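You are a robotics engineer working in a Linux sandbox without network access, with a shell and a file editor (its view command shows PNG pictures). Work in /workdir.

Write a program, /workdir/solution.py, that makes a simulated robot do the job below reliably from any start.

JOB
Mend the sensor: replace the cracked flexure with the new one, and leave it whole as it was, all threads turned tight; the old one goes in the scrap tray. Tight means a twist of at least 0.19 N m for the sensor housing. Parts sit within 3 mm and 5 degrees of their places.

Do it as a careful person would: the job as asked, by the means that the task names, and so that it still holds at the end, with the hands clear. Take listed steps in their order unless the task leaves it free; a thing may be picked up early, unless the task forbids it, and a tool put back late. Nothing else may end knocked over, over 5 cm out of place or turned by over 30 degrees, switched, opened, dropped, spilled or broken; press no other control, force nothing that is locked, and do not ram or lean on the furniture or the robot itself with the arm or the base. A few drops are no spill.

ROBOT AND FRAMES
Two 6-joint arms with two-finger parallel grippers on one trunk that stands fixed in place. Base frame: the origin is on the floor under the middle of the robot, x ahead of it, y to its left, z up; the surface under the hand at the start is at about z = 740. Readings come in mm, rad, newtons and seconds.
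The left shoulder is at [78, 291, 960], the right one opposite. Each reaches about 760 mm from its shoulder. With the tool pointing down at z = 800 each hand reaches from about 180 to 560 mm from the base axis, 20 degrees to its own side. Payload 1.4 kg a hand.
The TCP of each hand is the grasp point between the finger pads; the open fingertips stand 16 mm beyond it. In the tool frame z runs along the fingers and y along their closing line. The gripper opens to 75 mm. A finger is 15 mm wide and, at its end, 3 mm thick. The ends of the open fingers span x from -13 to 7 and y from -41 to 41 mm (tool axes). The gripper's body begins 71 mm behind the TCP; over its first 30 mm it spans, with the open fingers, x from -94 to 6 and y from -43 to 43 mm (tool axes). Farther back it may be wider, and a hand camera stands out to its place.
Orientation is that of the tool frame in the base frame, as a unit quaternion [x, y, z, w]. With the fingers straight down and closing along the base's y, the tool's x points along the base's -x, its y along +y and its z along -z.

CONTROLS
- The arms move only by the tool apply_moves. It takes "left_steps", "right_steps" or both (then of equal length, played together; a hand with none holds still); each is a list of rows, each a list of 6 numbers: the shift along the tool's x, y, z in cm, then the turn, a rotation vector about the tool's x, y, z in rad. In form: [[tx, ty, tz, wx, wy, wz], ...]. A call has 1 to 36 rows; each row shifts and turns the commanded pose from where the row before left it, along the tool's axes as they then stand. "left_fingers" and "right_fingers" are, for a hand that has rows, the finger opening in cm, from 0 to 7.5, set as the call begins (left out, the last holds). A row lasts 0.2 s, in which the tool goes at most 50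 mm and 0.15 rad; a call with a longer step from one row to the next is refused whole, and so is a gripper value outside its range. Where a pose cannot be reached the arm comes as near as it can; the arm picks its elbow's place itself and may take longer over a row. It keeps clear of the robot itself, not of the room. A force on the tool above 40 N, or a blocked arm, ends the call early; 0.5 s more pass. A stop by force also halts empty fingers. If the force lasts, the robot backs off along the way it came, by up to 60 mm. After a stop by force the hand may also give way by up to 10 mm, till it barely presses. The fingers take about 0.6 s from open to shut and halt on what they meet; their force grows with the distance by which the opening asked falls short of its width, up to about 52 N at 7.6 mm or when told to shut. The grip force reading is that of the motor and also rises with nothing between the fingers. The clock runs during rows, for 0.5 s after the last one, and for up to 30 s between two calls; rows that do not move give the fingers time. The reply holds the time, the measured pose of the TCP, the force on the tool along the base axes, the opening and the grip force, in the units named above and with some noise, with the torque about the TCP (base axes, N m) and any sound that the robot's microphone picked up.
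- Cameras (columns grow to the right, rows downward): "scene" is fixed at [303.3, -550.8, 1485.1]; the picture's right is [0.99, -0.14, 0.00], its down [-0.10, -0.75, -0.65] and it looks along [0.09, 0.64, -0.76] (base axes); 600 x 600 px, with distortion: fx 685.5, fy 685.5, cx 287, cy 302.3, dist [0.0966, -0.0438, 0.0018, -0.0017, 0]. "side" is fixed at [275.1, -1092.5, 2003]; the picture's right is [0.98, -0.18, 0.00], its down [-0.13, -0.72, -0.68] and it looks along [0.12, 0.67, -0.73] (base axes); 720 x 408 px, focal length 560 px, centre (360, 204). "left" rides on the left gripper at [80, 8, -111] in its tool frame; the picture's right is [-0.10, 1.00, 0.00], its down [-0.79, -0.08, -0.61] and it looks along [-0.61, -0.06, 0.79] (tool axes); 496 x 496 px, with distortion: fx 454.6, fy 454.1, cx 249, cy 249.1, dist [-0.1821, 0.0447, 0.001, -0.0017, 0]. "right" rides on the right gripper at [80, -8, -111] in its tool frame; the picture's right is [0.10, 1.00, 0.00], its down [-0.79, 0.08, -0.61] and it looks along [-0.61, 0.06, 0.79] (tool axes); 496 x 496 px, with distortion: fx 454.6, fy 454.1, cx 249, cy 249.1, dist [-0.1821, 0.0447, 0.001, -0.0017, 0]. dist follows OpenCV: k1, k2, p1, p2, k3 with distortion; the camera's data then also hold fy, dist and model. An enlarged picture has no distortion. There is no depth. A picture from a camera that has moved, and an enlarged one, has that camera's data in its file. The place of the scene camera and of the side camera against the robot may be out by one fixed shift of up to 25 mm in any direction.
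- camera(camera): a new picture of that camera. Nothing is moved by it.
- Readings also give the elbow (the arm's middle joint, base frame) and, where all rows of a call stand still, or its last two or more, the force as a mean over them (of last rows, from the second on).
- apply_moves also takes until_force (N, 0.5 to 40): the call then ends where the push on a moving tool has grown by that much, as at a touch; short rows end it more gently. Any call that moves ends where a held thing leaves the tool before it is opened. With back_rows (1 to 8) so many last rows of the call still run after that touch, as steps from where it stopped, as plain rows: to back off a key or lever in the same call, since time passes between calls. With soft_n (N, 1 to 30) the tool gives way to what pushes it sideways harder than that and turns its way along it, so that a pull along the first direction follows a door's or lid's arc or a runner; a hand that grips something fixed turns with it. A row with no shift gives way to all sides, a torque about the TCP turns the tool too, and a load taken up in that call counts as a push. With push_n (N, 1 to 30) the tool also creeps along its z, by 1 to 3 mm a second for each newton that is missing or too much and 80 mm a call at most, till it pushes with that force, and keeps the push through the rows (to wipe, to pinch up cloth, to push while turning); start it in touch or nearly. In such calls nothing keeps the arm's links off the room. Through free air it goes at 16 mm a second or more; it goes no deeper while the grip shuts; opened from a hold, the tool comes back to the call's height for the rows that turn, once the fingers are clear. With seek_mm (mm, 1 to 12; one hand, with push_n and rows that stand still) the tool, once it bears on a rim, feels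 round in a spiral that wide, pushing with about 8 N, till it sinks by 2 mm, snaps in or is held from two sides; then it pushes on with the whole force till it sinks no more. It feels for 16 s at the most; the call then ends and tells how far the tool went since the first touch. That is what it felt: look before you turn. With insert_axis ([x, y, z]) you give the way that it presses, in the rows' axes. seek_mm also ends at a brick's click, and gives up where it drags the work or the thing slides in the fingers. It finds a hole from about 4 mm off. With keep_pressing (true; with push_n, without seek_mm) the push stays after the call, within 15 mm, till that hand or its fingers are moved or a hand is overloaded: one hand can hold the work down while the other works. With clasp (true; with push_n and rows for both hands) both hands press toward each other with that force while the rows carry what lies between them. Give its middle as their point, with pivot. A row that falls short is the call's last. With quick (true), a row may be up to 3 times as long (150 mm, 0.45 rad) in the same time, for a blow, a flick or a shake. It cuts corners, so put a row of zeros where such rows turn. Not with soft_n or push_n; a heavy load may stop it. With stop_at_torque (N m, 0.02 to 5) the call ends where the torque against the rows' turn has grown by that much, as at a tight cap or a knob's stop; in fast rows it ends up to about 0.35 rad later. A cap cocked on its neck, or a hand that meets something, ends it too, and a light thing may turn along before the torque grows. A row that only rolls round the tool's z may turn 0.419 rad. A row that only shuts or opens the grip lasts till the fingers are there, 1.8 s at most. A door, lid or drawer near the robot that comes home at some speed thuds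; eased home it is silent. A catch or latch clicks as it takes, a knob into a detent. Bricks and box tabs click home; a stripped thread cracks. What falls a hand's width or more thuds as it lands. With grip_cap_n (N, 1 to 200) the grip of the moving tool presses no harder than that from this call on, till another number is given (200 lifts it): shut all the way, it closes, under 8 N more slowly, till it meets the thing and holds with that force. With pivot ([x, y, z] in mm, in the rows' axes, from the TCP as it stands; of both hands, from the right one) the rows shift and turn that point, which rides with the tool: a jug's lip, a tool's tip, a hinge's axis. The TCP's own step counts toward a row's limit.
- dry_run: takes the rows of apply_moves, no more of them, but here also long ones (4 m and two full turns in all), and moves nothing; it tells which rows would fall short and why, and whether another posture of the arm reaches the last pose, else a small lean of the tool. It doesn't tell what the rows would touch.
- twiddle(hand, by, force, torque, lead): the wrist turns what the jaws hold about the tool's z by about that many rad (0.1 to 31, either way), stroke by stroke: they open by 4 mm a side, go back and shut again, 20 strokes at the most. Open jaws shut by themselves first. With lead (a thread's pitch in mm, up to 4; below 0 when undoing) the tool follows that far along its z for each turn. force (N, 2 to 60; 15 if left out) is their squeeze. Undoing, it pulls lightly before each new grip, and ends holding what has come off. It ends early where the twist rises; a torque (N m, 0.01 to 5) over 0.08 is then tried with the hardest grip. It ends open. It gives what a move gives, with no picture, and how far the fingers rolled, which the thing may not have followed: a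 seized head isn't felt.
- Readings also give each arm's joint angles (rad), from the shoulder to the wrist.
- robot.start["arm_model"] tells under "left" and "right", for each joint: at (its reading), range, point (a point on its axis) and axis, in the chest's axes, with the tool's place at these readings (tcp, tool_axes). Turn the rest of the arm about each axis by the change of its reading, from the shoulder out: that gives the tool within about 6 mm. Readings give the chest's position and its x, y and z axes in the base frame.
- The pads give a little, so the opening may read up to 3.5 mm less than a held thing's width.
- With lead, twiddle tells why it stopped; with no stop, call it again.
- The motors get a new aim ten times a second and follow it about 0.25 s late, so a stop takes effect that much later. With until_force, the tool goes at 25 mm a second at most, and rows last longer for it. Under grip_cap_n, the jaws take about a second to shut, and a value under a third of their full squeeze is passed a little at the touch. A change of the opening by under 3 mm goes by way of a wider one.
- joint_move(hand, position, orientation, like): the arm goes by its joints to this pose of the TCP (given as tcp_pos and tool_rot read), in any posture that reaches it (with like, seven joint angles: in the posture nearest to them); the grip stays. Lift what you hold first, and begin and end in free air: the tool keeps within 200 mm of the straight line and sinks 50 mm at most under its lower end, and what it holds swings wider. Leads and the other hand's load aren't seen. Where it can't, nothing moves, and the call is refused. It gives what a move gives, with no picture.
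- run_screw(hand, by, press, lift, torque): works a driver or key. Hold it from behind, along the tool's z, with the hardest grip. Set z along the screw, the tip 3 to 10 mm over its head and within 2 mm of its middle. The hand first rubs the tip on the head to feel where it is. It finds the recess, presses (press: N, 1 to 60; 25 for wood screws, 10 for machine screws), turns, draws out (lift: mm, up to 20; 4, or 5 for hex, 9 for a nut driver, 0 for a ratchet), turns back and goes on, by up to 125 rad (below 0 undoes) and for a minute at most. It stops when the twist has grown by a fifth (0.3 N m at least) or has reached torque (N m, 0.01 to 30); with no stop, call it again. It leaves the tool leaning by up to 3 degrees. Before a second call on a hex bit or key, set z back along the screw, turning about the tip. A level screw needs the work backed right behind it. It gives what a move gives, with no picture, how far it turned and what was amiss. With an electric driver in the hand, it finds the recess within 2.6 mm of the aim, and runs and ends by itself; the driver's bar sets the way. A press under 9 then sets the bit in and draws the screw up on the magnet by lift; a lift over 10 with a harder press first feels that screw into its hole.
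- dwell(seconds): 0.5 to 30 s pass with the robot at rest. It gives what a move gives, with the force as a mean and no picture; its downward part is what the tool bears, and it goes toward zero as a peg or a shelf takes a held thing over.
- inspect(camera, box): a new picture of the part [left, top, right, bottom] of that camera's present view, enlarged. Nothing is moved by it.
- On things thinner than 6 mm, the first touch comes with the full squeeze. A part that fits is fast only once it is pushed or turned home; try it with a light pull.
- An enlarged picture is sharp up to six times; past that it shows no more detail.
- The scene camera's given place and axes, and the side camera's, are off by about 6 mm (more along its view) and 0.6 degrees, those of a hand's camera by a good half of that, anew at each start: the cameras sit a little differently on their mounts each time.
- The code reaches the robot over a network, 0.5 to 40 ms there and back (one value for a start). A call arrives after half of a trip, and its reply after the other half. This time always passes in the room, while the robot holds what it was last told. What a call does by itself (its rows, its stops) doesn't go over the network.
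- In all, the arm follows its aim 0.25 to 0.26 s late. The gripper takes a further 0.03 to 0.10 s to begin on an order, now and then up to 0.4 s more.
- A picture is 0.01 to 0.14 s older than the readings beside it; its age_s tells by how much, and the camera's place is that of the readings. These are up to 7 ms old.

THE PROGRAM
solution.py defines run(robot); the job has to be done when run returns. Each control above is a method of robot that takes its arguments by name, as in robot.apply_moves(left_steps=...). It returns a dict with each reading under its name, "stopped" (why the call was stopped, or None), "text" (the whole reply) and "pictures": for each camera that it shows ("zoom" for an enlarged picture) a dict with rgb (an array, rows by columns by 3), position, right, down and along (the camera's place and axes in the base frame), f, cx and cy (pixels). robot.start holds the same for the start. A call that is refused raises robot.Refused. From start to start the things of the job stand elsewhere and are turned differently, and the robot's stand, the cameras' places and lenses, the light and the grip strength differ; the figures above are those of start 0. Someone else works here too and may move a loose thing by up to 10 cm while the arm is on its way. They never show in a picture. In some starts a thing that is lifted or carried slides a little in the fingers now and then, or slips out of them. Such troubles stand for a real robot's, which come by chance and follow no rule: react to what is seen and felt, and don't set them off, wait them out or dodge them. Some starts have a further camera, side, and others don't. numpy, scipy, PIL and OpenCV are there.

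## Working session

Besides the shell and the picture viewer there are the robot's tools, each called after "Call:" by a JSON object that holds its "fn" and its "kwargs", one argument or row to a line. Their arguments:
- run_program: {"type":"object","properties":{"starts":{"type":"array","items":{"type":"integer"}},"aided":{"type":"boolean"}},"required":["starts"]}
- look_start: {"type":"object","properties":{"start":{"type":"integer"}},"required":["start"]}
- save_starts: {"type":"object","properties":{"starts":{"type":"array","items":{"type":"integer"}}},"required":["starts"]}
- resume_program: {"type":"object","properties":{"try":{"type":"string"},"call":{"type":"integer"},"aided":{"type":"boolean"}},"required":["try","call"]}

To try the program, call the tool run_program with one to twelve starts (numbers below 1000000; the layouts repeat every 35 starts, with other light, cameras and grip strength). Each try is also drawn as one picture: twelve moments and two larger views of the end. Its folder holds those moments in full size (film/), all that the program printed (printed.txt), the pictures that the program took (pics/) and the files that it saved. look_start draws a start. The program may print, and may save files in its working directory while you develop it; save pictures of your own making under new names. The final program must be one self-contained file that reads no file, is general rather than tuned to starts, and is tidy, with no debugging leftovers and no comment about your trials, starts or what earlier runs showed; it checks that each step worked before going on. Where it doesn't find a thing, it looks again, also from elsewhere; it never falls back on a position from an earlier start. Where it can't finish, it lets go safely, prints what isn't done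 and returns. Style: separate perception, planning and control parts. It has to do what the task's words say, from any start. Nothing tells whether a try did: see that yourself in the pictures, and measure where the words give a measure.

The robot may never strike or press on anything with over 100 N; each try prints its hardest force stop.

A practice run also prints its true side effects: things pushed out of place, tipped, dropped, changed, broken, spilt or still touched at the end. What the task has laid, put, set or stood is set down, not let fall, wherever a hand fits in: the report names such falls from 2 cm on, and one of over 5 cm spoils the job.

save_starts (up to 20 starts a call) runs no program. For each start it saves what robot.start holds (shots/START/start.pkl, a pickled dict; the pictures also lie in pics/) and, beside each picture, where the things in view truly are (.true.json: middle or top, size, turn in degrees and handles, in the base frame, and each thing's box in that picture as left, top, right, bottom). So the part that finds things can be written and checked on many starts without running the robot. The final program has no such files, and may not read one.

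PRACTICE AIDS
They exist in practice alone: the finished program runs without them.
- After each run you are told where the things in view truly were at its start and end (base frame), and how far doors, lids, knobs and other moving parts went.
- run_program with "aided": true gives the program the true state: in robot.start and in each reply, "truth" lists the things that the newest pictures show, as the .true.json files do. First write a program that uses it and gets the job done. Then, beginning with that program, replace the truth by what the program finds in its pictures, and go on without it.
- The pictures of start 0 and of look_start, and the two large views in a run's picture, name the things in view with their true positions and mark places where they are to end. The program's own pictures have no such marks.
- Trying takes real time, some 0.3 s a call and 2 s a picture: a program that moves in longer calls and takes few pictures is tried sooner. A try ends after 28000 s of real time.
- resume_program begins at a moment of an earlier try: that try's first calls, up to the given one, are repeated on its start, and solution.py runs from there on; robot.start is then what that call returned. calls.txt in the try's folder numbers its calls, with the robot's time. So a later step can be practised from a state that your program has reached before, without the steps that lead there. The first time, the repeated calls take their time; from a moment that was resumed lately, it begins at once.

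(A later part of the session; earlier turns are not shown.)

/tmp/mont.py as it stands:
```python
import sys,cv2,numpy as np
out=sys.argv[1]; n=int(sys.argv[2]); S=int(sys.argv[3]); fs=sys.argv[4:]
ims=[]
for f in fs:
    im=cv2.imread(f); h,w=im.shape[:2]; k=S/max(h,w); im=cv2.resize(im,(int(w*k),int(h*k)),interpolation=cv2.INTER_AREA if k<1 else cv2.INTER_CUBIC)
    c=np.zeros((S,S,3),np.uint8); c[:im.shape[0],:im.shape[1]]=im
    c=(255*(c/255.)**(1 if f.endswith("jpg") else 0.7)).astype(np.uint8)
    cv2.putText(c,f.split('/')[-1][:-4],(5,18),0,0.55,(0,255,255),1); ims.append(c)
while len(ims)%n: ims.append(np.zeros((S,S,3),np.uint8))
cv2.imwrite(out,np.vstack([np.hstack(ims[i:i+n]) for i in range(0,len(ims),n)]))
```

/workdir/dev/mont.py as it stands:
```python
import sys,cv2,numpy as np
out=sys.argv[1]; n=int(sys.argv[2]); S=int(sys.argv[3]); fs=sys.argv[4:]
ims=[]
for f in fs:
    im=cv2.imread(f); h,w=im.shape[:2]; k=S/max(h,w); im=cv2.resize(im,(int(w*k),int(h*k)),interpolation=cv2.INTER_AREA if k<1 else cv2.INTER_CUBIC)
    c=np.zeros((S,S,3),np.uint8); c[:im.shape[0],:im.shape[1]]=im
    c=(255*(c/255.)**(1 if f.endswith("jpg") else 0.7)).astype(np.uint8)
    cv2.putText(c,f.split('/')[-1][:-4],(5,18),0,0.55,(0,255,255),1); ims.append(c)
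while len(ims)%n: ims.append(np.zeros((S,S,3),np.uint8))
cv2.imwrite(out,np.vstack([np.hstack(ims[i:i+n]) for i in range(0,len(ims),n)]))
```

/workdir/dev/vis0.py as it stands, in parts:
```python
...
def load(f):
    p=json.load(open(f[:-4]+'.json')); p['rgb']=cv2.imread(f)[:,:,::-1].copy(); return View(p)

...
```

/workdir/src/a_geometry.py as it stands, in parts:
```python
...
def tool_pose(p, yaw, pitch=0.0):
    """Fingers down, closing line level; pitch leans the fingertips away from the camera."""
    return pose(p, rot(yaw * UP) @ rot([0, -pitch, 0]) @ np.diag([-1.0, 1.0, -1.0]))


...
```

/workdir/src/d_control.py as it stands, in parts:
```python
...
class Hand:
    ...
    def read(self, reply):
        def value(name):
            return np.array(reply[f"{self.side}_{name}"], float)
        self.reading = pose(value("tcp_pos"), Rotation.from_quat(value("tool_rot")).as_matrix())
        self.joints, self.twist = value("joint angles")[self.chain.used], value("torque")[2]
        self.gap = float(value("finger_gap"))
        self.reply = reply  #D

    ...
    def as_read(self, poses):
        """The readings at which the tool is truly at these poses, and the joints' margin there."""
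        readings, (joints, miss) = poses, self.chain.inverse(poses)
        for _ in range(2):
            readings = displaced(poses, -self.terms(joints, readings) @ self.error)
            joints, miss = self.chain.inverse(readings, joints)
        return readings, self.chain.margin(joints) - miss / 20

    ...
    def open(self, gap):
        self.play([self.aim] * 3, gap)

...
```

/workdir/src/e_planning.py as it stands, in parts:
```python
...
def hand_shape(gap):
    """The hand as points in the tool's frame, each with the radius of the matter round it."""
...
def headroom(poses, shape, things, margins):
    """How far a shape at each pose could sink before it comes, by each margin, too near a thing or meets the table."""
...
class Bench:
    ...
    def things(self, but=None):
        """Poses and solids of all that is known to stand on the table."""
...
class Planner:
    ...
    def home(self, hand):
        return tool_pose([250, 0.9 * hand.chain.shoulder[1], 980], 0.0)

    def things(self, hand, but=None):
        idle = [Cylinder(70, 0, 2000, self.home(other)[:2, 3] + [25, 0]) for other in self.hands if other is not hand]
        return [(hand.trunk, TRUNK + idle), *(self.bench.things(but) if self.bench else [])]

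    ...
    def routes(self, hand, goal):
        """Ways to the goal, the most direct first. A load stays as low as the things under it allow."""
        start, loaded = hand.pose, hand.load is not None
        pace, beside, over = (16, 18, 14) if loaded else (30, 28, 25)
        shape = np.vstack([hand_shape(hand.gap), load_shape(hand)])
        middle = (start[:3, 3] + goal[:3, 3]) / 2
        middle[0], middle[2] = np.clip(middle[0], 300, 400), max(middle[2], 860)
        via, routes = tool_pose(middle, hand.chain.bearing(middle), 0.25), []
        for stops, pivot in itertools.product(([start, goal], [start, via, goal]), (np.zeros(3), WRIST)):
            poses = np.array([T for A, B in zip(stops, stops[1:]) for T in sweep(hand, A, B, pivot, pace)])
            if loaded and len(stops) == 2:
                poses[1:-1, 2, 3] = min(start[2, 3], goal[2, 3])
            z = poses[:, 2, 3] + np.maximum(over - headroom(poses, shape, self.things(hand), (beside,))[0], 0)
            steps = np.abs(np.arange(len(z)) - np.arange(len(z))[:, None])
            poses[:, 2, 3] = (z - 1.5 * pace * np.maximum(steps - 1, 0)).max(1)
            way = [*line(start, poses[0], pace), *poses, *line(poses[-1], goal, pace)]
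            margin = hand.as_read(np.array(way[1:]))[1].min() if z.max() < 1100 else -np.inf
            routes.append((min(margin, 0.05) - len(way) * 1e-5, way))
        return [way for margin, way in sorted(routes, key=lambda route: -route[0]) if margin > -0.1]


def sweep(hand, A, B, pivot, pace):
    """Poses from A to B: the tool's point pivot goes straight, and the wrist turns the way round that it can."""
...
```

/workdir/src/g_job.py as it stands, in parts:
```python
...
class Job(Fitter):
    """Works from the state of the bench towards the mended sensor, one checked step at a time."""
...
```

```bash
    extra = [l for l in r.get('text', '').split('\n') if not l.startswith(('time_s', 'left_', 'right_', 'chest', 'left joints', 'right joints', 'truth', 'stops so far', 'stopped in'))]
    with open('trace.txt', 'a') as f:
        f.write(f"[{CALLS[0]} {CLOCK[0]:.0f}s] {h.side[0]} n={len(aims)} {' '.join(f'{k[-7:]}={v:.2g}' for k, v in options.items())} p={h.pose[:3,3].round(1)} lag={(offset(h.aim,h.reading)*DEG).round(1)} yaw={np.degrees(yaw_of(h.pose)):.0f} F={r[h.side+'_force']} T={r[h.side+'_torque']} gap={h.gap} {(r.get('stopped') or '')[:110]} {' | '.join(extra)}\n")
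    if any(extra) : note('  TEXT', ' | '.join(extra)[:300])
class Counted:
    def __init__(s, robot):
        s._r = robot; s.start = robot.start; s.Refused = robot.Refused; s.truth = {}; s.eat(robot.start)
    def eat(s, r):
        for t in r.get('truth') or []:
            if 'centre' in t: s.truth[t['name']] = t
    def __getattr__(s, n):
        def f(**k):
            CALLS[0] += 1; r = getattr(s._r, n)(**k); CLOCK[0] = r.get('time_s', CLOCK[0]); s.eat(r)
            return r
        return f
def truth_of(robot, pile, T, fresh=False):
    if not robot.truth: return ''
    if fresh: robot.camera(camera='scene')
    t = robot.truth.get({'housing': 'sensor housing'}.get(pile.foot.name, pile.foot.name)); S = robot.truth.get('_base')
    if t is None: return ''
    return f"TRUTH {t['centre']} yaw {t['yaw']} tilt {t['tilt']}" + ('' if T is None else f" mine {apply(T, pile.foot.height / 2 * UP).round(1)} yaw {np.degrees(yaw_of(T)):.0f} lean {np.degrees(lean_of(T)):.1f}")
def snapshot(robot, tag):
    r = robot.camera(camera='scene'); show(View(r['pictures']['scene']), tag)
    note('SNAP', [(n, t['centre'], t['tilt']) for n, t in robot.truth.items() if any(k in n for k in ('flex', 'brass', 'gauge', 'pressure', 'housing', 'stylus'))])
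def show(view, tag, *fits):
    os.makedirs('dbg', exist_ok=True); SHOWN[0] += 1
    im = cv2.resize((255 * (view.rgb[:, :, ::-1] / 255.) ** 0.7).astype(np.uint8), None, fx=1.5, fy=1.5, interpolation=cv2.INTER_CUBIC)
    for f in fits:
        if f is None or not hasattr(f, 'points'): continue
        for (u, v), g in zip(view.project(apply(f.T, f.points)), f.good):
            cv2.circle(im, (int(((u + .5) * 1.5 - .5) * 16), int(((v + .5) * 1.5 - .5) * 16)), 13, (0, 255, 0) if g else (0, 0, 255), -1, cv2.LINE_AA, 4)
    cv2.imwrite(f'dbg/{CALLS[0]:04d}_{SHOWN[0]:03d}_{tag}.jpg', im, [1, 85])
def keep(view, tag, **more):
    os.makedirs('views', exist_ok=True); d = dict(view.__dict__); d.pop('image')
    pickle.dump((d, more), open(f'views/{CALLS[0]:04d}_{tag}.pkl', 'wb'))
def kept(path):
    d, more = pickle.load(open(path, 'rb')); v = View.__new__(View); v.__dict__.update(d)
    v.image = cv2.GaussianBlur(np.sqrt(v.rgb.astype(np.float32) / 255), (0, 0), 0.7); return v, more
PARTS = dict(OLD=OLD, NEW=NEW, SPACER=SPACER, GAUGE=GAUGE, CLAMP=CLAMP, HOUSING=HOUSING, STYLUS=STYLUS)
class _P(pickle.Pickler):
    def persistent_id(s, o):
        if isinstance(o, Counted): return 'robot'
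        if isinstance(o, Part): return [k for k, p in PARTS.items() if p is o][0]
        if isinstance(o, type) and globals().get(o.__name__) is o and o.__module__ == Counted.__module__: return o.__name__
def checkpoint(state, tag):
    os.makedirs('states', exist_ok=True)
    for h in state.hands: h.reply = None
    with open(f'states/{tag}.pkl', 'wb') as f: _P(f).dump((CALLS[0], state))
def restore(robot, path):
    class U(pickle.Unpickler):
        def persistent_load(s, k): return robot if k == 'robot' else globals()[k]
    CALLS[0], state = U(open(path, 'rb')).load(); return state
def resumed(robot):
    job = restore(robot, RESUME)
    for h in job.hands:
        if h.side + '_tcp_pos' in robot.start: h.read(robot.start)
    return job
E
cat > b.sh <<'E'
#!/bin/bash
# ./b.sh [state.pkl]  : development build;  ./b.sh final : tidy build
cd /workdir
if [ "$1" = final ]; then cat src/[a-y]_*.py | grep -v '#D$' | sed 's/  #F$//' > solution.py
else cat src/[a-z]_*.py | grep -v '#F$' > solution.py; [ -n "$1" ] && echo "RESUME = '/workdir/$1'" >> solution.py; fi
python -m py_compile solution.py && wc -l solution.py; python -m pyflakes solution.py 2>/dev/null | head
E
./b.sh; sed -i "s#^for _f in.*#for _f in sorted(glob.glob('/workdir/src/*.py')): exec(compile(''.join(l if not l.rstrip().endswith('\#F') else '\\\\n' for l in open(_f)),_f,'exec'))#" dev/lib.py; head -3 dev/lib.py; which pyflakes flake8 pylint
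```

```text
1893 solution.py
import glob,sys,time,json
for _f in sorted(glob.glob('/workdir/src/*.py')): exec(compile(''.join(l if not l.rstrip().endswith('#F') else '\n' for l in open(_f)),_f,'exec'))
def draw(view,fits,k=1.5):which: no pyflakes in (/usr/local/sbin:/usr/local/bin:/usr/sbin:/usr/bin:/sbin:/bin)
which: no flake8 in (/usr/local/sbin:/usr/local/bin:/usr/sbin:/usr/bin:/sbin:/bin)
which: no pylint in (/usr/local/sbin:/usr/local/bin:/usr/sbin:/usr/bin:/sbin:/bin)
```

```bash
cd /workdir && wc -l src/*
```

```text
  272 src/a_geometry.py
  109 src/b_parts.py
  406 src/c_vision.py
  181 src/d_control.py
  249 src/e_planning.py
  233 src/f_scout.py
  380 src/g_job.py
   66 src/z_debug.py
 1896 total
```

Call:
{"fn": "run_program", "kwargs": {
  "starts": [0],
  "aided": true
}}

```text
start 0: the program ran to its end; ended at 0 s after 0 calls; force stops 0; side effects: none; picture: runs/016_start0/film.png
truly, at the start (base frame, mm): new flexure middle [312.0, -195.0, 746.0], turned 34.0 degrees; stylus middle [375.0, 40.0, 821.0], turned -90.0 degrees; sensor housing middle [375.0, 40.0, 793.0], turned -90.0 degrees; scrap tray top [381.0, 227.0, 744.0], turned -113.0 degrees; green spares board middle [335.0, -125.0, 758.0], turned -90.0 degrees; scrap tray middle [381.0, 227.0, 752.0], turned -113.0 degrees; pattern projector middle [210.0, -275.0, 771.0], turned -90.0 degrees; diffuser ring middle [292.0, -282.0, 751.0], turned -90.0 degrees; ring light middle [380.0, -282.0, 752.0], turned -90.0 degrees; marker ball middle [200.0, -340.0, 761.0], turned -90.0 degrees; grey projector board middle [340.0, -320.0, 748.0], turned -90.0 degrees; knurled nut middle [255.0, -365.0, 754.0], turned -90.0 degrees; spacer middle [310.0, -365.0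, 761.0], turned -90.0 degrees; camera middle [465.0, -282.0, 766.0], turned -90.0 degrees; lens cap middle [385.0, -362.0, 752.0], turned -90.0 degrees; long lens middle [465.0, -360.0, 774.0], turned -90.0 degrees
truly, at the end (base frame, mm): new flexure middle [312.0, -195.0, 746.0], turned 34.0 degrees; stylus middle [375.0, 40.0, 821.0], turned -90.0 degrees; sensor housing middle [375.0, 40.0, 793.0], turned -90.0 degrees; scrap tray top [381.0, 227.0, 744.0], turned -113.0 degrees; green spares board middle [335.0, -125.0, 758.0], turned -90.0 degrees; scrap tray middle [381.0, 227.0, 752.0], turned -113.0 degrees; pattern projector middle [210.0, -275.0, 771.0], turned -90.0 degrees; diffuser ring middle [292.0, -282.0, 751.0], turned -90.0 degrees; ring light middle [380.0, -282.0, 752.0], turned -90.0 degrees; marker ball middle [200.0, -340.0, 761.0], turned -90.0 degrees; grey projector board middle [340.0, -320.0, 748.0], turned -90.0 degrees; knurled nut middle [255.0, -365.0, 754.0], turned -90.0 degrees; spacer middle [310.0, -365.0, 761.0], turned -90.0 degrees; camera middle [465.0, -282.0, 766.0], turned -90.0 degrees; lens cap middle [385.0, -362.0, 752.0], turned -90.0 degrees; long lens middle [465.0, -360.0, 774.0], turned -90.0 degrees
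Trying again: the left hand has no way to where it should go.
Trying again: the right hand has no way to where it should go.
Trying again: the right hand has no way to where it should go.
Trying again: the left hand has no way to where it should go.
Trying again: the left hand has no way to where it should go.
Not done: the left hand has no way to where it should go.
The left hand stays where it is: the left hand has no way to where it should go.
The right hand stays where it is: the right hand has no way to where it should go.
```

```bash
cd /workdir && cat runs/016_start0/log.txt | cut -c1-220; cat > /tmp/t.py <<'E'
exec(open('/workdir/dev/lib.py').read())
class R: start=pickle.load(open('shots/0/start.pkl','rb'))
j=Job(R()); h=j.hands[0]; P=j.planner
poses=np.array(sweep(h,h.pose,P.home(h),np.zeros(3),30)); print(poses[:,:3,3], h.as_read(poses)[1])
sh=hand_shape(75)
for T,ss in P.things(h):
    for s in ss: print(type(s).__name__, headroom(poses,sh,[(T,[s])],(28,))[0])
E
python /tmp/t.py
```

```text
[0 0s 0]   mount left 1.00 [  81.19    9.68 -109.12]
[0 0s 1] find base left ((0.8251748251748252), 354, ([387.11,  43.85, 736.65]))
[0 0s 1]   mount right 1.00 [  77.02   -6.88 -106.58]
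[0 0s 2] find base right ((0.7589041095890411), 277, ([368.56,  15.33, 719.11]))
[0 0s 3]   mount left 1.00 [  81.18    9.66 -109.14]
[0 0s 3]   base 0.86 371
[0 0s 3]   learn left [ -3.27 -10.91   4.04  -0.76   1.3    0.28] surprise 0.85 noise [1.45 1.28 1.27 0.24 0.24 0.34]
[0 0s 3]   clue new flexure 0.31 [599.65  85.86 737.5 ]
[0 0s 3]   clue tray 0.83 [376.47 218.48 740.  ]
[0 0s 4]   clue socket 0.27 [ 343.47 -132.52  740.  ]
[0 0s 4]   mount right 1.00 [  77.01   -6.9  -106.54]
[0 0s 5]   base 0.92 337
[0 0s 5]   learn right [-1.72 -5.62  8.01  3.89 -2.05 -0.16] surprise 2.59 noise [1.96 1.96 1.65 0.31 0.31 0.35]
[0 0s 7]   clue new flexure 0.69 [ 321.6  -209.82  744.98]
[0 0s 7]   clue tray 0.27 [377.04 208.55 740.  ]
[0 0s 7]   clue socket 0.93 [ 344.04 -139.45  740.  ]
[0 0s 7] === STEP ['cracked flexure', 'brass spacer', 'gauge board', 'pressure ring', 'housing', 'stylus'] [('new flexure', None)] [None, None]
[0 0s 7] !!! TROUBLE the left hand has no way to where it should go
[0 0s 7] === STEP ['cracked flexure', 'brass spacer', 'gauge board', 'pressure ring', 'housing', 'stylus'] [('new flexure', None)] [None, None]
[0 0s 7] !!! TROUBLE the right hand has no way to where it should go
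[0 0s 7] === STEP ['cracked flexure', 'brass spacer', 'gauge board', 'pressure ring', 'housing', 'stylus'] [('new flexure', None)] [None, None]
[0 0s 7] !!! TROUBLE the right hand has no way to where it should go
[0 0s 7] === STEP ['cracked flexure', 'brass spacer', 'gauge board', 'pressure ring', 'housing', 'stylus'] [('new flexure', None)] [None, None]
[0 0s 7] !!! TROUBLE the left hand has no way to where it should go
[0 0s 7] === STEP ['cracked flexure', 'brass spacer', 'gauge board', 'pressure ring', 'housing', 'stylus'] [('new flexure', None)] [None, None]
[0 0s 7] !!! TROUBLE the left hand has no way to where it should go
[0 0s 7] END
[[ 299.6   147.5  1022.6 ]
 [ 289.68  172.02 1014.08]
 [ 279.76  196.54 1005.56]
 [ 269.84  221.07  997.04]
 [ 259.92  245.59  988.52]
 [ 250.    270.11  980.  ]] [0.03 0.08 0.12 0.15 0.18 0.21]
Box [258.43 249.95 241.46 232.97 224.49 216.  ]
Cylinder [265.96 257.51 249.06 240.6  232.15 223.7 ]
Cylinder [ 265.96  257.51  249.06  240.6   232.15 -944.  ]
Cylinder [265.96 257.51 249.06 240.6  232.15 223.7 ]
```

```bash
cd /workdir && python - <<'E'
s=open('src/e_planning.py').read()
s=s.replace('''            z = poses[:, 2, 3] + np.maximum(over - headroom(poses, shape, self.things(hand), (beside,))[0], 0)
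''','''            robot, *others = self.things(hand)
            room = np.minimum(headroom(poses, shape, [robot], (2,))[0] + 8, headroom(poses, shape, others, (beside,))[0])
            z = poses[:, 2, 3] + np.maximum(over - room, 0)
''').replace("tool_pose([250, 0.9 * hand.chain.shoulder[1], 980], 0.0)","tool_pose([275, 0.9 * hand.chain.shoulder[1], 975], 0.0)")
s=s.replace("self.home(other)[:2, 3] + [25, 0])","self.home(other)[:2, 3])")
open('src/e_planning.py','w').write(s)
E
./b.sh
```

```text
1895 solution.py
```

Call:
{"fn": "run_program", "kwargs": {
  "starts": [0],
  "aided": true
}}

```text
start 0: the program ran to its end; ended at 334 s after 241 calls; force stops 0; side effects: sensor stylus is still touched; picture: runs/017_start0/film.png
truly, at the start (base frame, mm): new flexure middle [312.0, -195.0, 746.0], turned 34.0 degrees; stylus middle [375.0, 40.0, 821.0], turned -90.0 degrees; sensor housing middle [375.0, 40.0, 793.0], turned -90.0 degrees; scrap tray top [381.0, 227.0, 744.0], turned -113.0 degrees; green spares board middle [335.0, -125.0, 758.0], turned -90.0 degrees; scrap tray middle [381.0, 227.0, 752.0], turned -113.0 degrees; pattern projector middle [210.0, -275.0, 771.0], turned -90.0 degrees; diffuser ring middle [292.0, -282.0, 751.0], turned -90.0 degrees; ring light middle [380.0, -282.0, 752.0], turned -90.0 degrees; marker ball middle [200.0, -340.0, 761.0], turned -90.0 degrees; grey projector board middle [340.0, -320.0, 748.0], turned -90.0 degrees; knurled nut middle [255.0, -365.0, 754.0], turned -90.0 degrees; spacer middle [310.0, -365.0, 761.0], turned -90.0 degrees; camera middle [465.0, -282.0, 766.0], turned -90.0 degrees; lens cap middle [385.0, -362.0, 752.0], turned -90.0 degrees; long lens middle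 [465.0, -360.0, 774.0], turned -90.0 degrees
truly, at the end (base frame, mm): new flexure middle [312.0, -195.0, 746.0], turned 34.0 degrees; stylus middle [263.0, -255.0, 955.0], turned -110.0 degrees; sensor housing middle [375.0, 40.0, 793.0], turned -90.0 degrees; scrap tray top [381.0, 227.0, 744.0], turned -113.0 degrees; pattern projector middle [210.0, -275.0, 771.0], turned -90.0 degrees; diffuser ring middle [292.0, -282.0, 751.0], turned -90.0 degrees; marker ball middle [200.0, -340.0, 761.0], turned -90.0 degrees; spacer middle [310.0, -365.0, 761.0], turned -90.0 degrees; knurled nut middle [255.0, -365.0, 754.0], turned -90.0 degrees; grey projector board middle [340.0, -320.0, 748.0], turned -90.0 degrees; ring light middle [380.0, -282.0, 752.0], turned -90.0 degrees; scrap tray middle [381.0, 227.0, 752.0], turned -113.0 degrees; lens cap middle [385.0, -362.0, 752.0], turned -90.0 degrees; green spares board middle [335.0, -125.0, 758.0], turned -90.0 degrees; camera middle [465.0, -282.0, 766.0], turned -90.0 degrees; long lens middle [465.0, -360.0, 774.0], turned -90.0 degrees
Trying again: the socket is not where it was.
Trying again: the socket is not where it was.
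Trying again: the socket is not where it was.
Trying again: the socket is not where it was.
Trying again: the socket is not where it was.
Not done: the socket is not where it was.
```

```bash
cd /workdir && cut -c1-230 runs/017_start0/log.txt | head -120; ls runs/017_start0/dbg | head -60
```

```text
[0 0s 0]   mount left 1.00 [  81.19    9.68 -109.12]
[0 0s 1] find base left ((0.8251748251748252), 354, ([387.11,  43.85, 736.65]))
[0 0s 1]   mount right 1.00 [  77.02   -6.88 -106.58]
[0 0s 2] find base right ((0.7589041095890411), 277, ([368.56,  15.33, 719.11]))
[0 0s 2]   mount left 1.00 [  81.18    9.66 -109.14]
[0 0s 3]   base 0.86 371
[0 0s 3]   learn left [ -3.27 -10.91   4.04  -0.76   1.3    0.28] surprise 0.85 noise [1.45 1.28 1.27 0.24 0.24 0.34]
[0 0s 3]   clue new flexure 0.31 [599.65  85.86 737.5 ]
[0 0s 3]   clue tray 0.83 [376.47 218.48 740.  ]
[0 0s 3]   clue socket 0.27 [ 343.47 -132.52  740.  ]
[0 0s 4]   mount right 1.00 [  77.01   -6.9  -106.54]
[0 0s 5]   base 0.92 337
[0 0s 5]   learn right [-1.72 -5.62  8.01  3.89 -2.05 -0.16] surprise 2.59 noise [1.96 1.96 1.65 0.31 0.31 0.35]
[0 0s 6]   clue new flexure 0.69 [ 321.6  -209.82  744.98]
[0 0s 6]   clue tray 0.27 [377.04 208.55 740.  ]
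[0 0s 6]   clue socket 0.93 [ 344.04 -139.45  740.  ]
[0 0s 6] === STEP ['cracked flexure', 'brass spacer', 'gauge board', 'pressure ring', 'housing', 'stylus'] [('new flexure', None)] [None, None]
[2 9s 12] viewpoint right [377.84  29.59 765.  ] 0.45 [307.34 -14.46 880.91]
[5 11s 16]   mount right 0.99 [  77.01   -6.89 -106.55]
[5 11s 16]   base 0.83 361
[5 11s 16]   learn right [-7.44 -6.43 -5.73  0.68  0.51  0.25] surprise 9.61 noise [0.66 0.59 0.46 0.17 0.21 0.25]
[5 11s 17]   clue new flexure 0.63 [549.35 164.51 732.55]
[5 11s 17]   clue tray 0.42 [374.52 203.2  740.  ]
[5 11s 17]   clue socket 0.16 [ 428.52 -135.8   740.  ]
[5 11s 17] viewpoint right [377.84  29.59 765.  ] 0.30 [390.96 -33.99 892.01]
[8 17s 22]   mount right 1.00 [  76.98   -6.91 -106.62]
[8 17s 22]   base 0.78 346
[8 17s 22]   learn right [ 1.67  1.94 -1.11 -0.42 -0.21  0.16] surprise 2.57 noise [0.42 0.7  0.46 0.27 0.14 0.2 ]
[8 17s 23]   clue new flexure 0.14 [332.34 179.66 738.46]
[8 17s 23]   clue tray 0.67 [372.89 244.43 740.  ]
[8 17s 23]   clue socket 0.15 [198.89 196.43 740.  ]
[8 17s 23] viewpoint right [377.84  29.59 765.  ] 0.30 [312.94  31.25 892.  ]
[11 22s 28]   mount right 1.00 [  77.01   -6.91 -106.53]
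[11 22s 28]   base 0.86 391
[11 22s 28]   learn right [ 0.61  1.76 -0.33 -0.02  0.17 -0.22] surprise 1.75 noise [0.61 0.36 0.5  0.12 0.2  0.19]
[11 22s 29]   clue new flexure 0.19 [629.28  78.48 743.91]
[11 22s 29]   clue tray 0.30 [381.   208.77 740.  ]
[11 22s 29]   clue socket 0.30 [ 342.   -133.23  740.  ]
[11 22s 29] viewpoint right [ 321.6  -209.82  744.98] 0.45 [ 299.49 -228.55  823.95]
[14 27s 33]   mount right 0.96 [  77.     -6.9  -106.53]
[14 27s 34]   clue new flexure 0.56 [ 321.13 -210.48  742.57]
[14 27s 34]   clue tray 0.11 [ 531.2  -225.93  740.  ]
[14 27s 34]   clue socket 0.81 [ 342.2  -138.93  740.  ]
[14 27s 34]   observe new flexure 0.72 182 [-0.53 -0.73 -2.31  1.27  0.82  0.27] TRUTH [312.0, -195.0, 746.0] yaw 34.0 tilt 0 mine [ 321.1 -210.6  748.7] yaw -54 lean 0.8
[14 27s 35] viewpoint right [376.47 218.48 740.  ] 2.05 [356.54 120.98 842.2 ]
[17 33s 40]   mount right 1.00 [  77.01   -6.91 -106.56]
[17 33s 41]   clue tray 0.68 [369.5 215.1 740. ]
[17 33s 41]   clue socket 0.16 [252.5 461.1 740. ]
[17 33s 41]   site tray 0.94 132 [ 1.67  7.39  2.86  0.84 -0.19 -0.16]
[17 33s 41] viewpoint right [ 344.04 -139.45  740.  ] 0.45 [ 281.74 -157.73  867.01]
[20 37s 45]   base 0.96 85
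[20 37s 45]   learn right [-0.86  0.92 -2.1   0.14 -0.43 -0.12] surprise 0.33 noise [4.52 3.29 5.02 1.29 1.36 0.92]
[20 37s 45]   clue socket 0.88 [ 341.17 -139.38  740.  ]
[20 37s 46]   board 0.88 [ 344.04 -139.45  740.  ] socket 0.66 57 [ 384.46 -138.2   750.45]
[20 37s 46] === STEP ['cracked flexure', 'brass spacer', 'gauge board', 'pressure ring', 'housing', 'stylus'] [('new flexure', ([ 321.1, -210.5,  742.7]))] [None, None]
[20 37s 46] grasp stylus 0.85 right
[23 41s 49]   base 0.83 302
[23 41s 49]   learn right [ 0.58  0.95 -0.69  0.    0.14  0.04] surprise 0.92 noise [0.46 0.34 0.61 0.14 0.18 0.24]
[25 44s 52]   base 0.79 296
[25 44s 52]   learn right [-1.21  1.51 -0.91  0.05 -0.01  0.07] surprise 12.04 noise [0.33 0.22 0.41 0.12 0.16 0.22]
[27 46s 55]   base 0.81 296
[27 46s 55]   learn right [ 0.26  0.31 -0.26 -0.02  0.02 -0.06] surprise 0.57 noise [0.24 0.15 0.32 0.11 0.14 0.2 ]
[27 46s 55] at grasp [-0.02  0.64 -0.36 -0.12  0.03  0.1 ]
[29 51s 62] === STEP ['cracked flexure', 'brass spacer', 'gauge board', 'pressure ring', 'housing'] [('new flexure', ([ 321.1, -210.5,  742.7]))] [None, 'stylus']
[29 51s 62] site stylus 0.01 ('socket', ([ 384.46, -138.2 ,  750.45]), (0.0))
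[32 55s 68]   hold stylus 0.84 81 [ 0.93  0.26 -1.36 -0.07  1.74  0.1 ]
[32 55s 68]   base 0.88 145
[32 55s 68]   learn right [-0.05 -1.79  2.06  0.42 -0.59  0.28] surprise 5.29 noise [1.42 1.54 3.53 0.81 0.47 0.42]
[32 55s 68]   site socket 0.55 41 [ 2.56  0.12 -0.31  0.13 -0.39 -0.  ]
[32 55s 68] !!! TROUBLE the socket is not where it was
[33 56s 70] === STEP ['cracked flexure', 'brass spacer', 'gauge board', 'pressure ring', 'housing'] [('new flexure', ([ 321.1, -210.5,  742.7]))] [None, 'stylus']
[33 56s 70] viewpoint right [ 384.46 -138.2   740.  ] 0.45 [ 280.48 -162.93  923.04]
[36 59s 74]   hold stylus 0.85 83 [-0.22 -0.26  0.13  0.18 -0.13 -0.29]
[36 59s 74]   base 0.90 252
[36 59s 74]   learn right [-1.77 -0.18  0.54 -0.09 -0.2  -0.58] surprise 1.89 noise [2.28 2.02 1.61 0.47 0.4  0.48]
[36 59s 74]   clue socket 0.64 [ 348.2  -137.64  740.  ]
[36 59s 74] viewpoint right [ 348.2  -137.64  740.  ] 0.45 [ 285.87 -155.83  867.01]
[39 62s 79]   hold stylus 0.87 84 [ 0.03  0.1  -0.27 -0.08 -0.15  0.12]
[39 62s 79]   base 0.92 216
[39 62s 79]   learn right [-0.97 -0.25 -0.67 -0.05 -0.42 -0.43] surprise 3.13 noise [1.86 1.69 1.65 0.46 0.4  0.53]
[39 62s 79]   clue socket 0.61 [ 341.12 -139.6   740.  ]
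[39 62s 79]   board 0.60 [ 342.2  -140.64  740.  ] socket 0.00 0 [ 297.42 -141.04  746.01]
[39 62s 79] viewpoint right [247.84  29.59 740.  ] 0.45 [175.23 -48.84 923.04]
[42 66s 84]   hold stylus 0.83 81 [-0.65 -0.1   1.12  0.11  0.14 -0.18]
[42 66s 84]   base 0.99 229
[42 66s 84]   learn right [-3.21 -1.67 -1.47 -0.33 -0.28 -0.01] surprise 4.54 noise [1.92 2.78 1.97 0.44 0.45 0.54]
[42 66s 84]   clue socket 0.32 [ 340.6  -136.08  740.  ]
[42 66s 85] viewpoint right [ 287.84 -160.41  740.  ] 0.60 [ 241.99 -224.04  936.92]
[45 70s 90]   hold stylus 0.84 82 [ 1.76  0.09 -4.24 -0.3  -1.96  0.49]
[45 70s 90]   clue socket 0.54 [ 340.9  -140.28  740.  ]
[45 70s 90] viewpoint right [ 340.9  -140.28  740.  ] 0.45 [ 278.65 -158.72  867.01]
[48 73s 95]   hold stylus 0.84 82 [ 0.04 -0.14 -0.08  0.09  0.01 -0.12]
[48 73s 95]   base 0.86 230
[48 73s 95]   learn right [-1.89  0.44 -0.71 -0.13 -0.71 -0.68] surprise 3.04 noise [1.85 1.46 1.74 0.44 0.37 0.49]
[48 73s 95]   clue socket 0.60 [ 344.29 -140.76  740.  ]
[48 73s 95]   board 0.60 [ 343.9  -140.28  740.  ] socket 0.00 0 [ 298.83 -139.92  746.06]
[48 73s 95] viewpoint right [287.84 219.59 740.  ] 0.90 [280.38  86.82 905.06]
[51 78s 102]   hold stylus 0.62 61 [-0.34 -0.2   0.81  0.21  0.15 -0.27]
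[51 78s 102]   clue socket 0.15 [382.4  450.44 740.  ]
[51 78s 102] viewpoint right [ 447.84 -140.41  740.  ] 0.45 [ 342.34 -157.58  923.04]
[54 82s 107]   hold stylus 0.85 82 [-0.3   0.18  1.62  0.03  1.58 -0.03]
[54 82s 107]   base 0.97 154
[54 82s 107]   learn right [-1.37 -0.37  0.64  0.44 -0.15  0.38] surprise 4.79 noise [2.21 2.43 3.71 0.78 0.61 0.51]
[54 82s 107]   clue socket 0.49 [ 344.55 -140.37  740.  ]
[54 82s 107] viewpoint right [ 344.55 -140.37  740.  ] 0.45 [ 282.19 -158.45  867.01]
[57 85s 111]   hold stylus 0.85 82 [-0.09 -0.   -0.2  -0.02 -0.13  0.04]
[57 85s 111]   base 0.86 211
[57 85s 111]   learn right [-1.21  0.37 -0.97 -0.17 -0.42 -0.51] surprise 2.21 noise [1.89 1.61 1.7  0.45 0.4  0.53]
[57 85s 112]   clue socket 0.60 [ 341.37 -140.94  740.  ]
[57 85s 112]   board 0.60 [ 341.55 -140.37  740.  ] socket 0.22 4 [ 403.48 -140.16  745.14]
[57 85s 112] viewpoint right [447.84 199.59 740.  ] 1.19 [343.42 117.24 905.06]
[60 91s 120]   hold stylus 0.80 78 [-0.18 -0.02  0.92  0.06  0.38 -0.09]
[60 91s 120]   base 0.83 69
[60 91s 120]   learn right [ 1.02 -0.28 -1.26 -0.37  0.14 -0.27] surprise 1.90 noise [2.16 0.57 2.01 0.29 0.56 0.73]
[60 91s 120]   clue socket 0.16 [684.91 284.83 740.  ]
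[60 91s 120] viewpoint right [487.84  29.59 740.  ] 0.64 [390.57 -14.72 923.04]
[63 94s 125]   hold stylus 0.85 82 [-0.45  0.2   0.51 -0.09 -0.11  0.15]
[63 94s 125]   base 0.84 200
[63 94s 125]   learn right [ 1.32  0.94 -2.09  0.27 -0.04  0.27] surprise 4.10 noise [0.72 0.49 0.74 0.2  0.24 0.47]
[63 94s 125]   clue socket 0.16 [723.5   46.93 740.  ]
0000_001_find.jpg
0000_002_find.jpg
0000_003_base.jpg
0000_004_clue.jpg
0000_005_base.jpg
0000_006_clue.jpg
0005_007_base.jpg
0005_008_clue.jpg
0008_009_base.jpg
0008_010_clue.jpg
0011_011_base.jpg
0011_012_clue.jpg
0014_013_nobase.jpg
0014_014_clue.jpg
0014_015_observe.jpg
0017_016_nobase.jpg
0017_017_tray.jpg
0020_018_base.jpg
0020_019_socket.jpg
0023_020_base.jpg
0025_021_base.jpg
0027_022_base.jpg
0032_023_held.jpg
0032_024_base.jpg
0032_025_socket.jpg
0036_026_held.jpg
0036_027_base.jpg
0039_028_held.jpg
0039_029_base.jpg
0039_030_socket.jpg
0042_031_held.jpg
0042_032_base.jpg
0045_033_held.jpg
0045_034_nobase.jpg
0048_035_held.jpg
0048_036_base.jpg
0048_037_socket.jpg
0051_038_held.jpg
0051_039_nobase.jpg
0054_040_held.jpg
0054_041_base.jpg
0057_042_held.jpg
0057_043_base.jpg
0057_044_socket.jpg
0060_045_held.jpg
0060_046_base.jpg
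0063_047_held.jpg
0063_048_base.jpg
0066_049_held.jpg
0066_050_nobase.jpg
0069_051_held.jpg
0069_052_base.jpg
0069_053_socket.jpg
0072_054_held.jpg
0072_055_nobase.jpg
0075_056_held.jpg
0075_057_base.jpg
0078_058_held.jpg
0078_059_base.jpg
0078_060_socket.jpg
```

```bash
cd /workdir/runs/017_start0/dbg && python /workdir/dev/mont.py /tmp/m.png 4 480 0005_008* 0014_015* 0017_017* 0020_019* 0025_021* 0032_023* 0032_025* 0039_030*; head -30 ../trace.txt | cut -c1-200
```

```text
[2 9s] l n=9  p=[274.1 267.8 976.5] lag=[-0.9 -2.3  1.5 -0.3  0.2  0. ] yaw=0 F=[2.6, 0.4, 2.2] T=[-0.03, 0.06, -0.03] gap=74.9  
[4 11s] r n=10 fingers=7.5 p=[305.1 -13.8 881.4] lag=[-2.2  0.6  0.6  0.2  0.5 -0.4] yaw=28 F=[-0.6, -1.1, 1.2] T=[-0.01, 0.11, 0.02] gap=74.9  
[7 17s] r n=15 fingers=7.5 p=[391.9 -34.4 893.5] lag=[ 0.9 -0.4  1.5 -0.2 -0.4 -0.5] yaw=97 F=[-4.9, -3.3, -1.2] T=[-0.03, -0.07, -0.06] gap=74.9  
[10 22s] r n=19 fingers=7.5 p=[312.8  31.4 892.3] lag=[-0.2  0.2  0.2  0.3  0.1  0.1] yaw=-5 F=[-2.7, -3.9, -0.2] T=[0.04, 0.03, 0.01] gap=74.9  
[13 27s] r n=14 fingers=7.5 p=[ 298.8 -229.7  825.3] lag=[-0.7 -1.1  1.5 -0.4  0.  -0.5] yaw=36 F=[-0.4, 0.4, 2.0] T=[-0.04, 0.04, -0.03] gap=74.9  
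[16 33s] r n=17 fingers=7.5 p=[357.2 119.7 843.4] lag=[ 0.7 -1.3  1.3 -0.3 -0.3 -0.5] yaw=75 F=[-2.2, -3.4, 0.4] T=[-0.07, -0.02, -0.06] gap=74.9  
[19 37s] r n=16 fingers=7.5 p=[ 283.3 -156.6  866.5] lag=[ 1.6  1.  -0.6  0.2 -0.2  0. ] yaw=12 F=[1.6, 1.9, 0.2] T=[0.03, -0.04, 0.03] gap=74.9  
[22 41s] r n=11 fingers=3.4 p=[361.5  22.4 910.2] lag=[-0.6 -0.7 -1.1  0.3 -0.  -0.3] yaw=22 F=[-3.9, -4.2, -0.9] T=[0.0, 0.05, 0.0] gap=33.9  
[24 44s] r n=6 l_force=12 p=[369.6  26.7 870.2] lag=[-0.7 -0.2  0.2  0.3  0.1 -0.5] yaw=22 F=[-5.6, -5.7, -1.3] T=[0.03, -0.01, 0.01] gap=33.9  
[26 46s] r n=7 l_force=12 p=[374.7  28.8 842.4] lag=[-0.9  0.3 -0.1  0.2  0.1 -0.4] yaw=22 F=[0.7, 0.4, 1.1] T=[-0.02, 0.04, -0.02] gap=33.9  
[28 48s] r n=5 p_cap_n=25 fingers=0 p=[375.7  29.5 841.7] lag=[-0.1  0.8 -0.6  0.1  0.3 -0.3] yaw=23 F=[0.3, 1.6, 1.2] T=[0.0, 0.06, 0.02] gap=16.6  
[29 51s] r n=14 l_force=15 p=[375.8  28.1 902. ] lag=[ 0.  -0.7 -3.6  0.   0.3 -0.3] yaw=23 F=[-0.4, -0.5, -2.4] T=[0.02, -0.04, -0.01] gap=16.6  
[31 55s] r n=15  p=[ 377.4 -142.4  873.7] lag=[-1.9 -2.2 -2.  -0.4  0.2 -0.2] yaw=20 F=[4.0, 2.2, -1.0] T=[-0.05, 0.02, -0.03] gap=16.6  
[33 56s] r n=2  p=[ 377.7 -142.8  875.2] lag=[-1.9 -2.3 -2.  -0.4  0.2 -0.2] yaw=20 F=[3.2, 1.2, -1.8] T=[-0.06, 0.0, -0.05] gap=16.6  
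[35 59s] r n=11  p=[ 281.1 -164.6  922.7] lag=[ 0.5 -1.6 -0.4  0.2  0.1  0.5] yaw=10 F=[3.7, 0.9, 0.1] T=[0.0, 0.06, 0.05] gap=16.6  
[38 62s] r n=8  p=[ 285.7 -157.8  866.8] lag=[-0.3 -1.8 -0.2  0.1  0.1 -0.3] yaw=12 F=[0.7, -0.3, 1.0] T=[-0.04, 0.03, -0.05] gap=16.6  
[41 66s] r n=15  p=[175.2 -48.7 922.7] lag=[-0.   0.2 -0.3  0.2 -0.1  0.1] yaw=43 F=[-0.8, -4.1, -2.1] T=[0.07, 0.01, 0.03] gap=16.6  
[44 70s] r n=15  p=[ 241.2 -224.3  936.4] lag=[-0.8 -0.3 -0.5 -0.3 -0.4 -0.4] yaw=48 F=[0.4, 1.1, -1.9] T=[-0.06, -0.06, -0.09] gap=16.6  
[47 73s] r n=10  p=[ 276.8 -160.3  867.2] lag=[-1.9 -1.6  0.2  0.1  0.3  0.3] yaw=13 F=[-2.7, -3.0, 0.0] T=[0.0, 0.05, 0.05] gap=16.6  
[50 78s] r n=18  p=[282.   85.6 904.3] lag=[ 1.5 -1.3 -0.7 -0.1 -0.3 -0.4] yaw=83 F=[-4.4, -6.9, -2.3] T=[0.03, -0.05, -0.05] gap=16.6  
[53 82s] r n=18  p=[ 343.3 -157.5  921.9] lag=[ 0.9  0.1 -1.1  0.2  0.1  0.4] yaw=6 F=[-0.4, 0.1, -2.6] T=[0.04, -0.03, 0.03] gap=16.6  
[56 85s] r n=10  p=[ 281.5 -159.5  865.8] lag=[-0.8 -1.  -1.3  0.1  0.2  0.1] yaw=12 F=[2.8, 1.1, -1.1] T=[-0.01, -0.01, 0.05] gap=16.6  
[59 91s] r n=21  p=[341.  116.8 904.8] lag=[-2.4 -0.3 -0.2  0.2  0.1 -0.5] yaw=34 F=[0.5, 1.4, 1.4] T=[-0.04, 0.04, -0.03] gap=16.6  
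[62 94s] r n=13  p=[390.8 -15.5 921.9] lag=[ 0.2 -0.8 -1.1 -0.3 -0.4 -0.4] yaw=20 F=[4.9, 4.7, -0.2] T=[0.01, -0.05, -0.1] gap=16.6  
[65 100s] r n=26  p=[ 223.6 -308.4  921.6] lag=[ 0.9 -1.3 -1.5 -0.2 -0.1 -0.6] yaw=81 F=[2.1, -0.8, 0.9] T=[-0.06, -0.03, -0.03] gap=16.6  
[68 104s] r n=15  p=[ 280.2 -159.9  865.9] lag=[ 0.4 -0.7 -1.1  0.2  0.1  0.4] yaw=13 F=[-2.7, -2.7, -1.3] T=[0.04, 0.02, 0.05] gap=16.6  
[71 109s] r n=17  p=[237.6 101.  882.7] lag=[-0.9 -2.7 -0.7 -0.  -0.1 -0.3] yaw=90 F=[-2.6, -5.4, -0.2] T=[0.02, -0.02, -0.07] gap=16.6  
[74 114s] r n=22  p=[ 373.9 -208.3  874.1] lag=[-0.9  0.2 -1.   0.3 -0.1 -0.2] yaw=78 F=[-2.8, -1.2, -1.0] T=[0.05, -0.01, -0.05] gap=16.6  
[77 116s] r n=7  p=[ 339.4 -206.   865.5] lag=[-0.5 -0.9 -1.5  0.2  0.2  0. ] yaw=81 F=[2.6, 1.3, -1.6] T=[0.03, 0.01, -0.01] gap=16.6  
[80 121s] r n=16  p=[277.  -34.  874.5] lag=[-1.8  0.1 -0.5  0.2 -0.1 -0.4] yaw=111 F=[-3.6, -3.7, -0.9] T=[0.01, -0.02, -0.06] gap=16.6  
```

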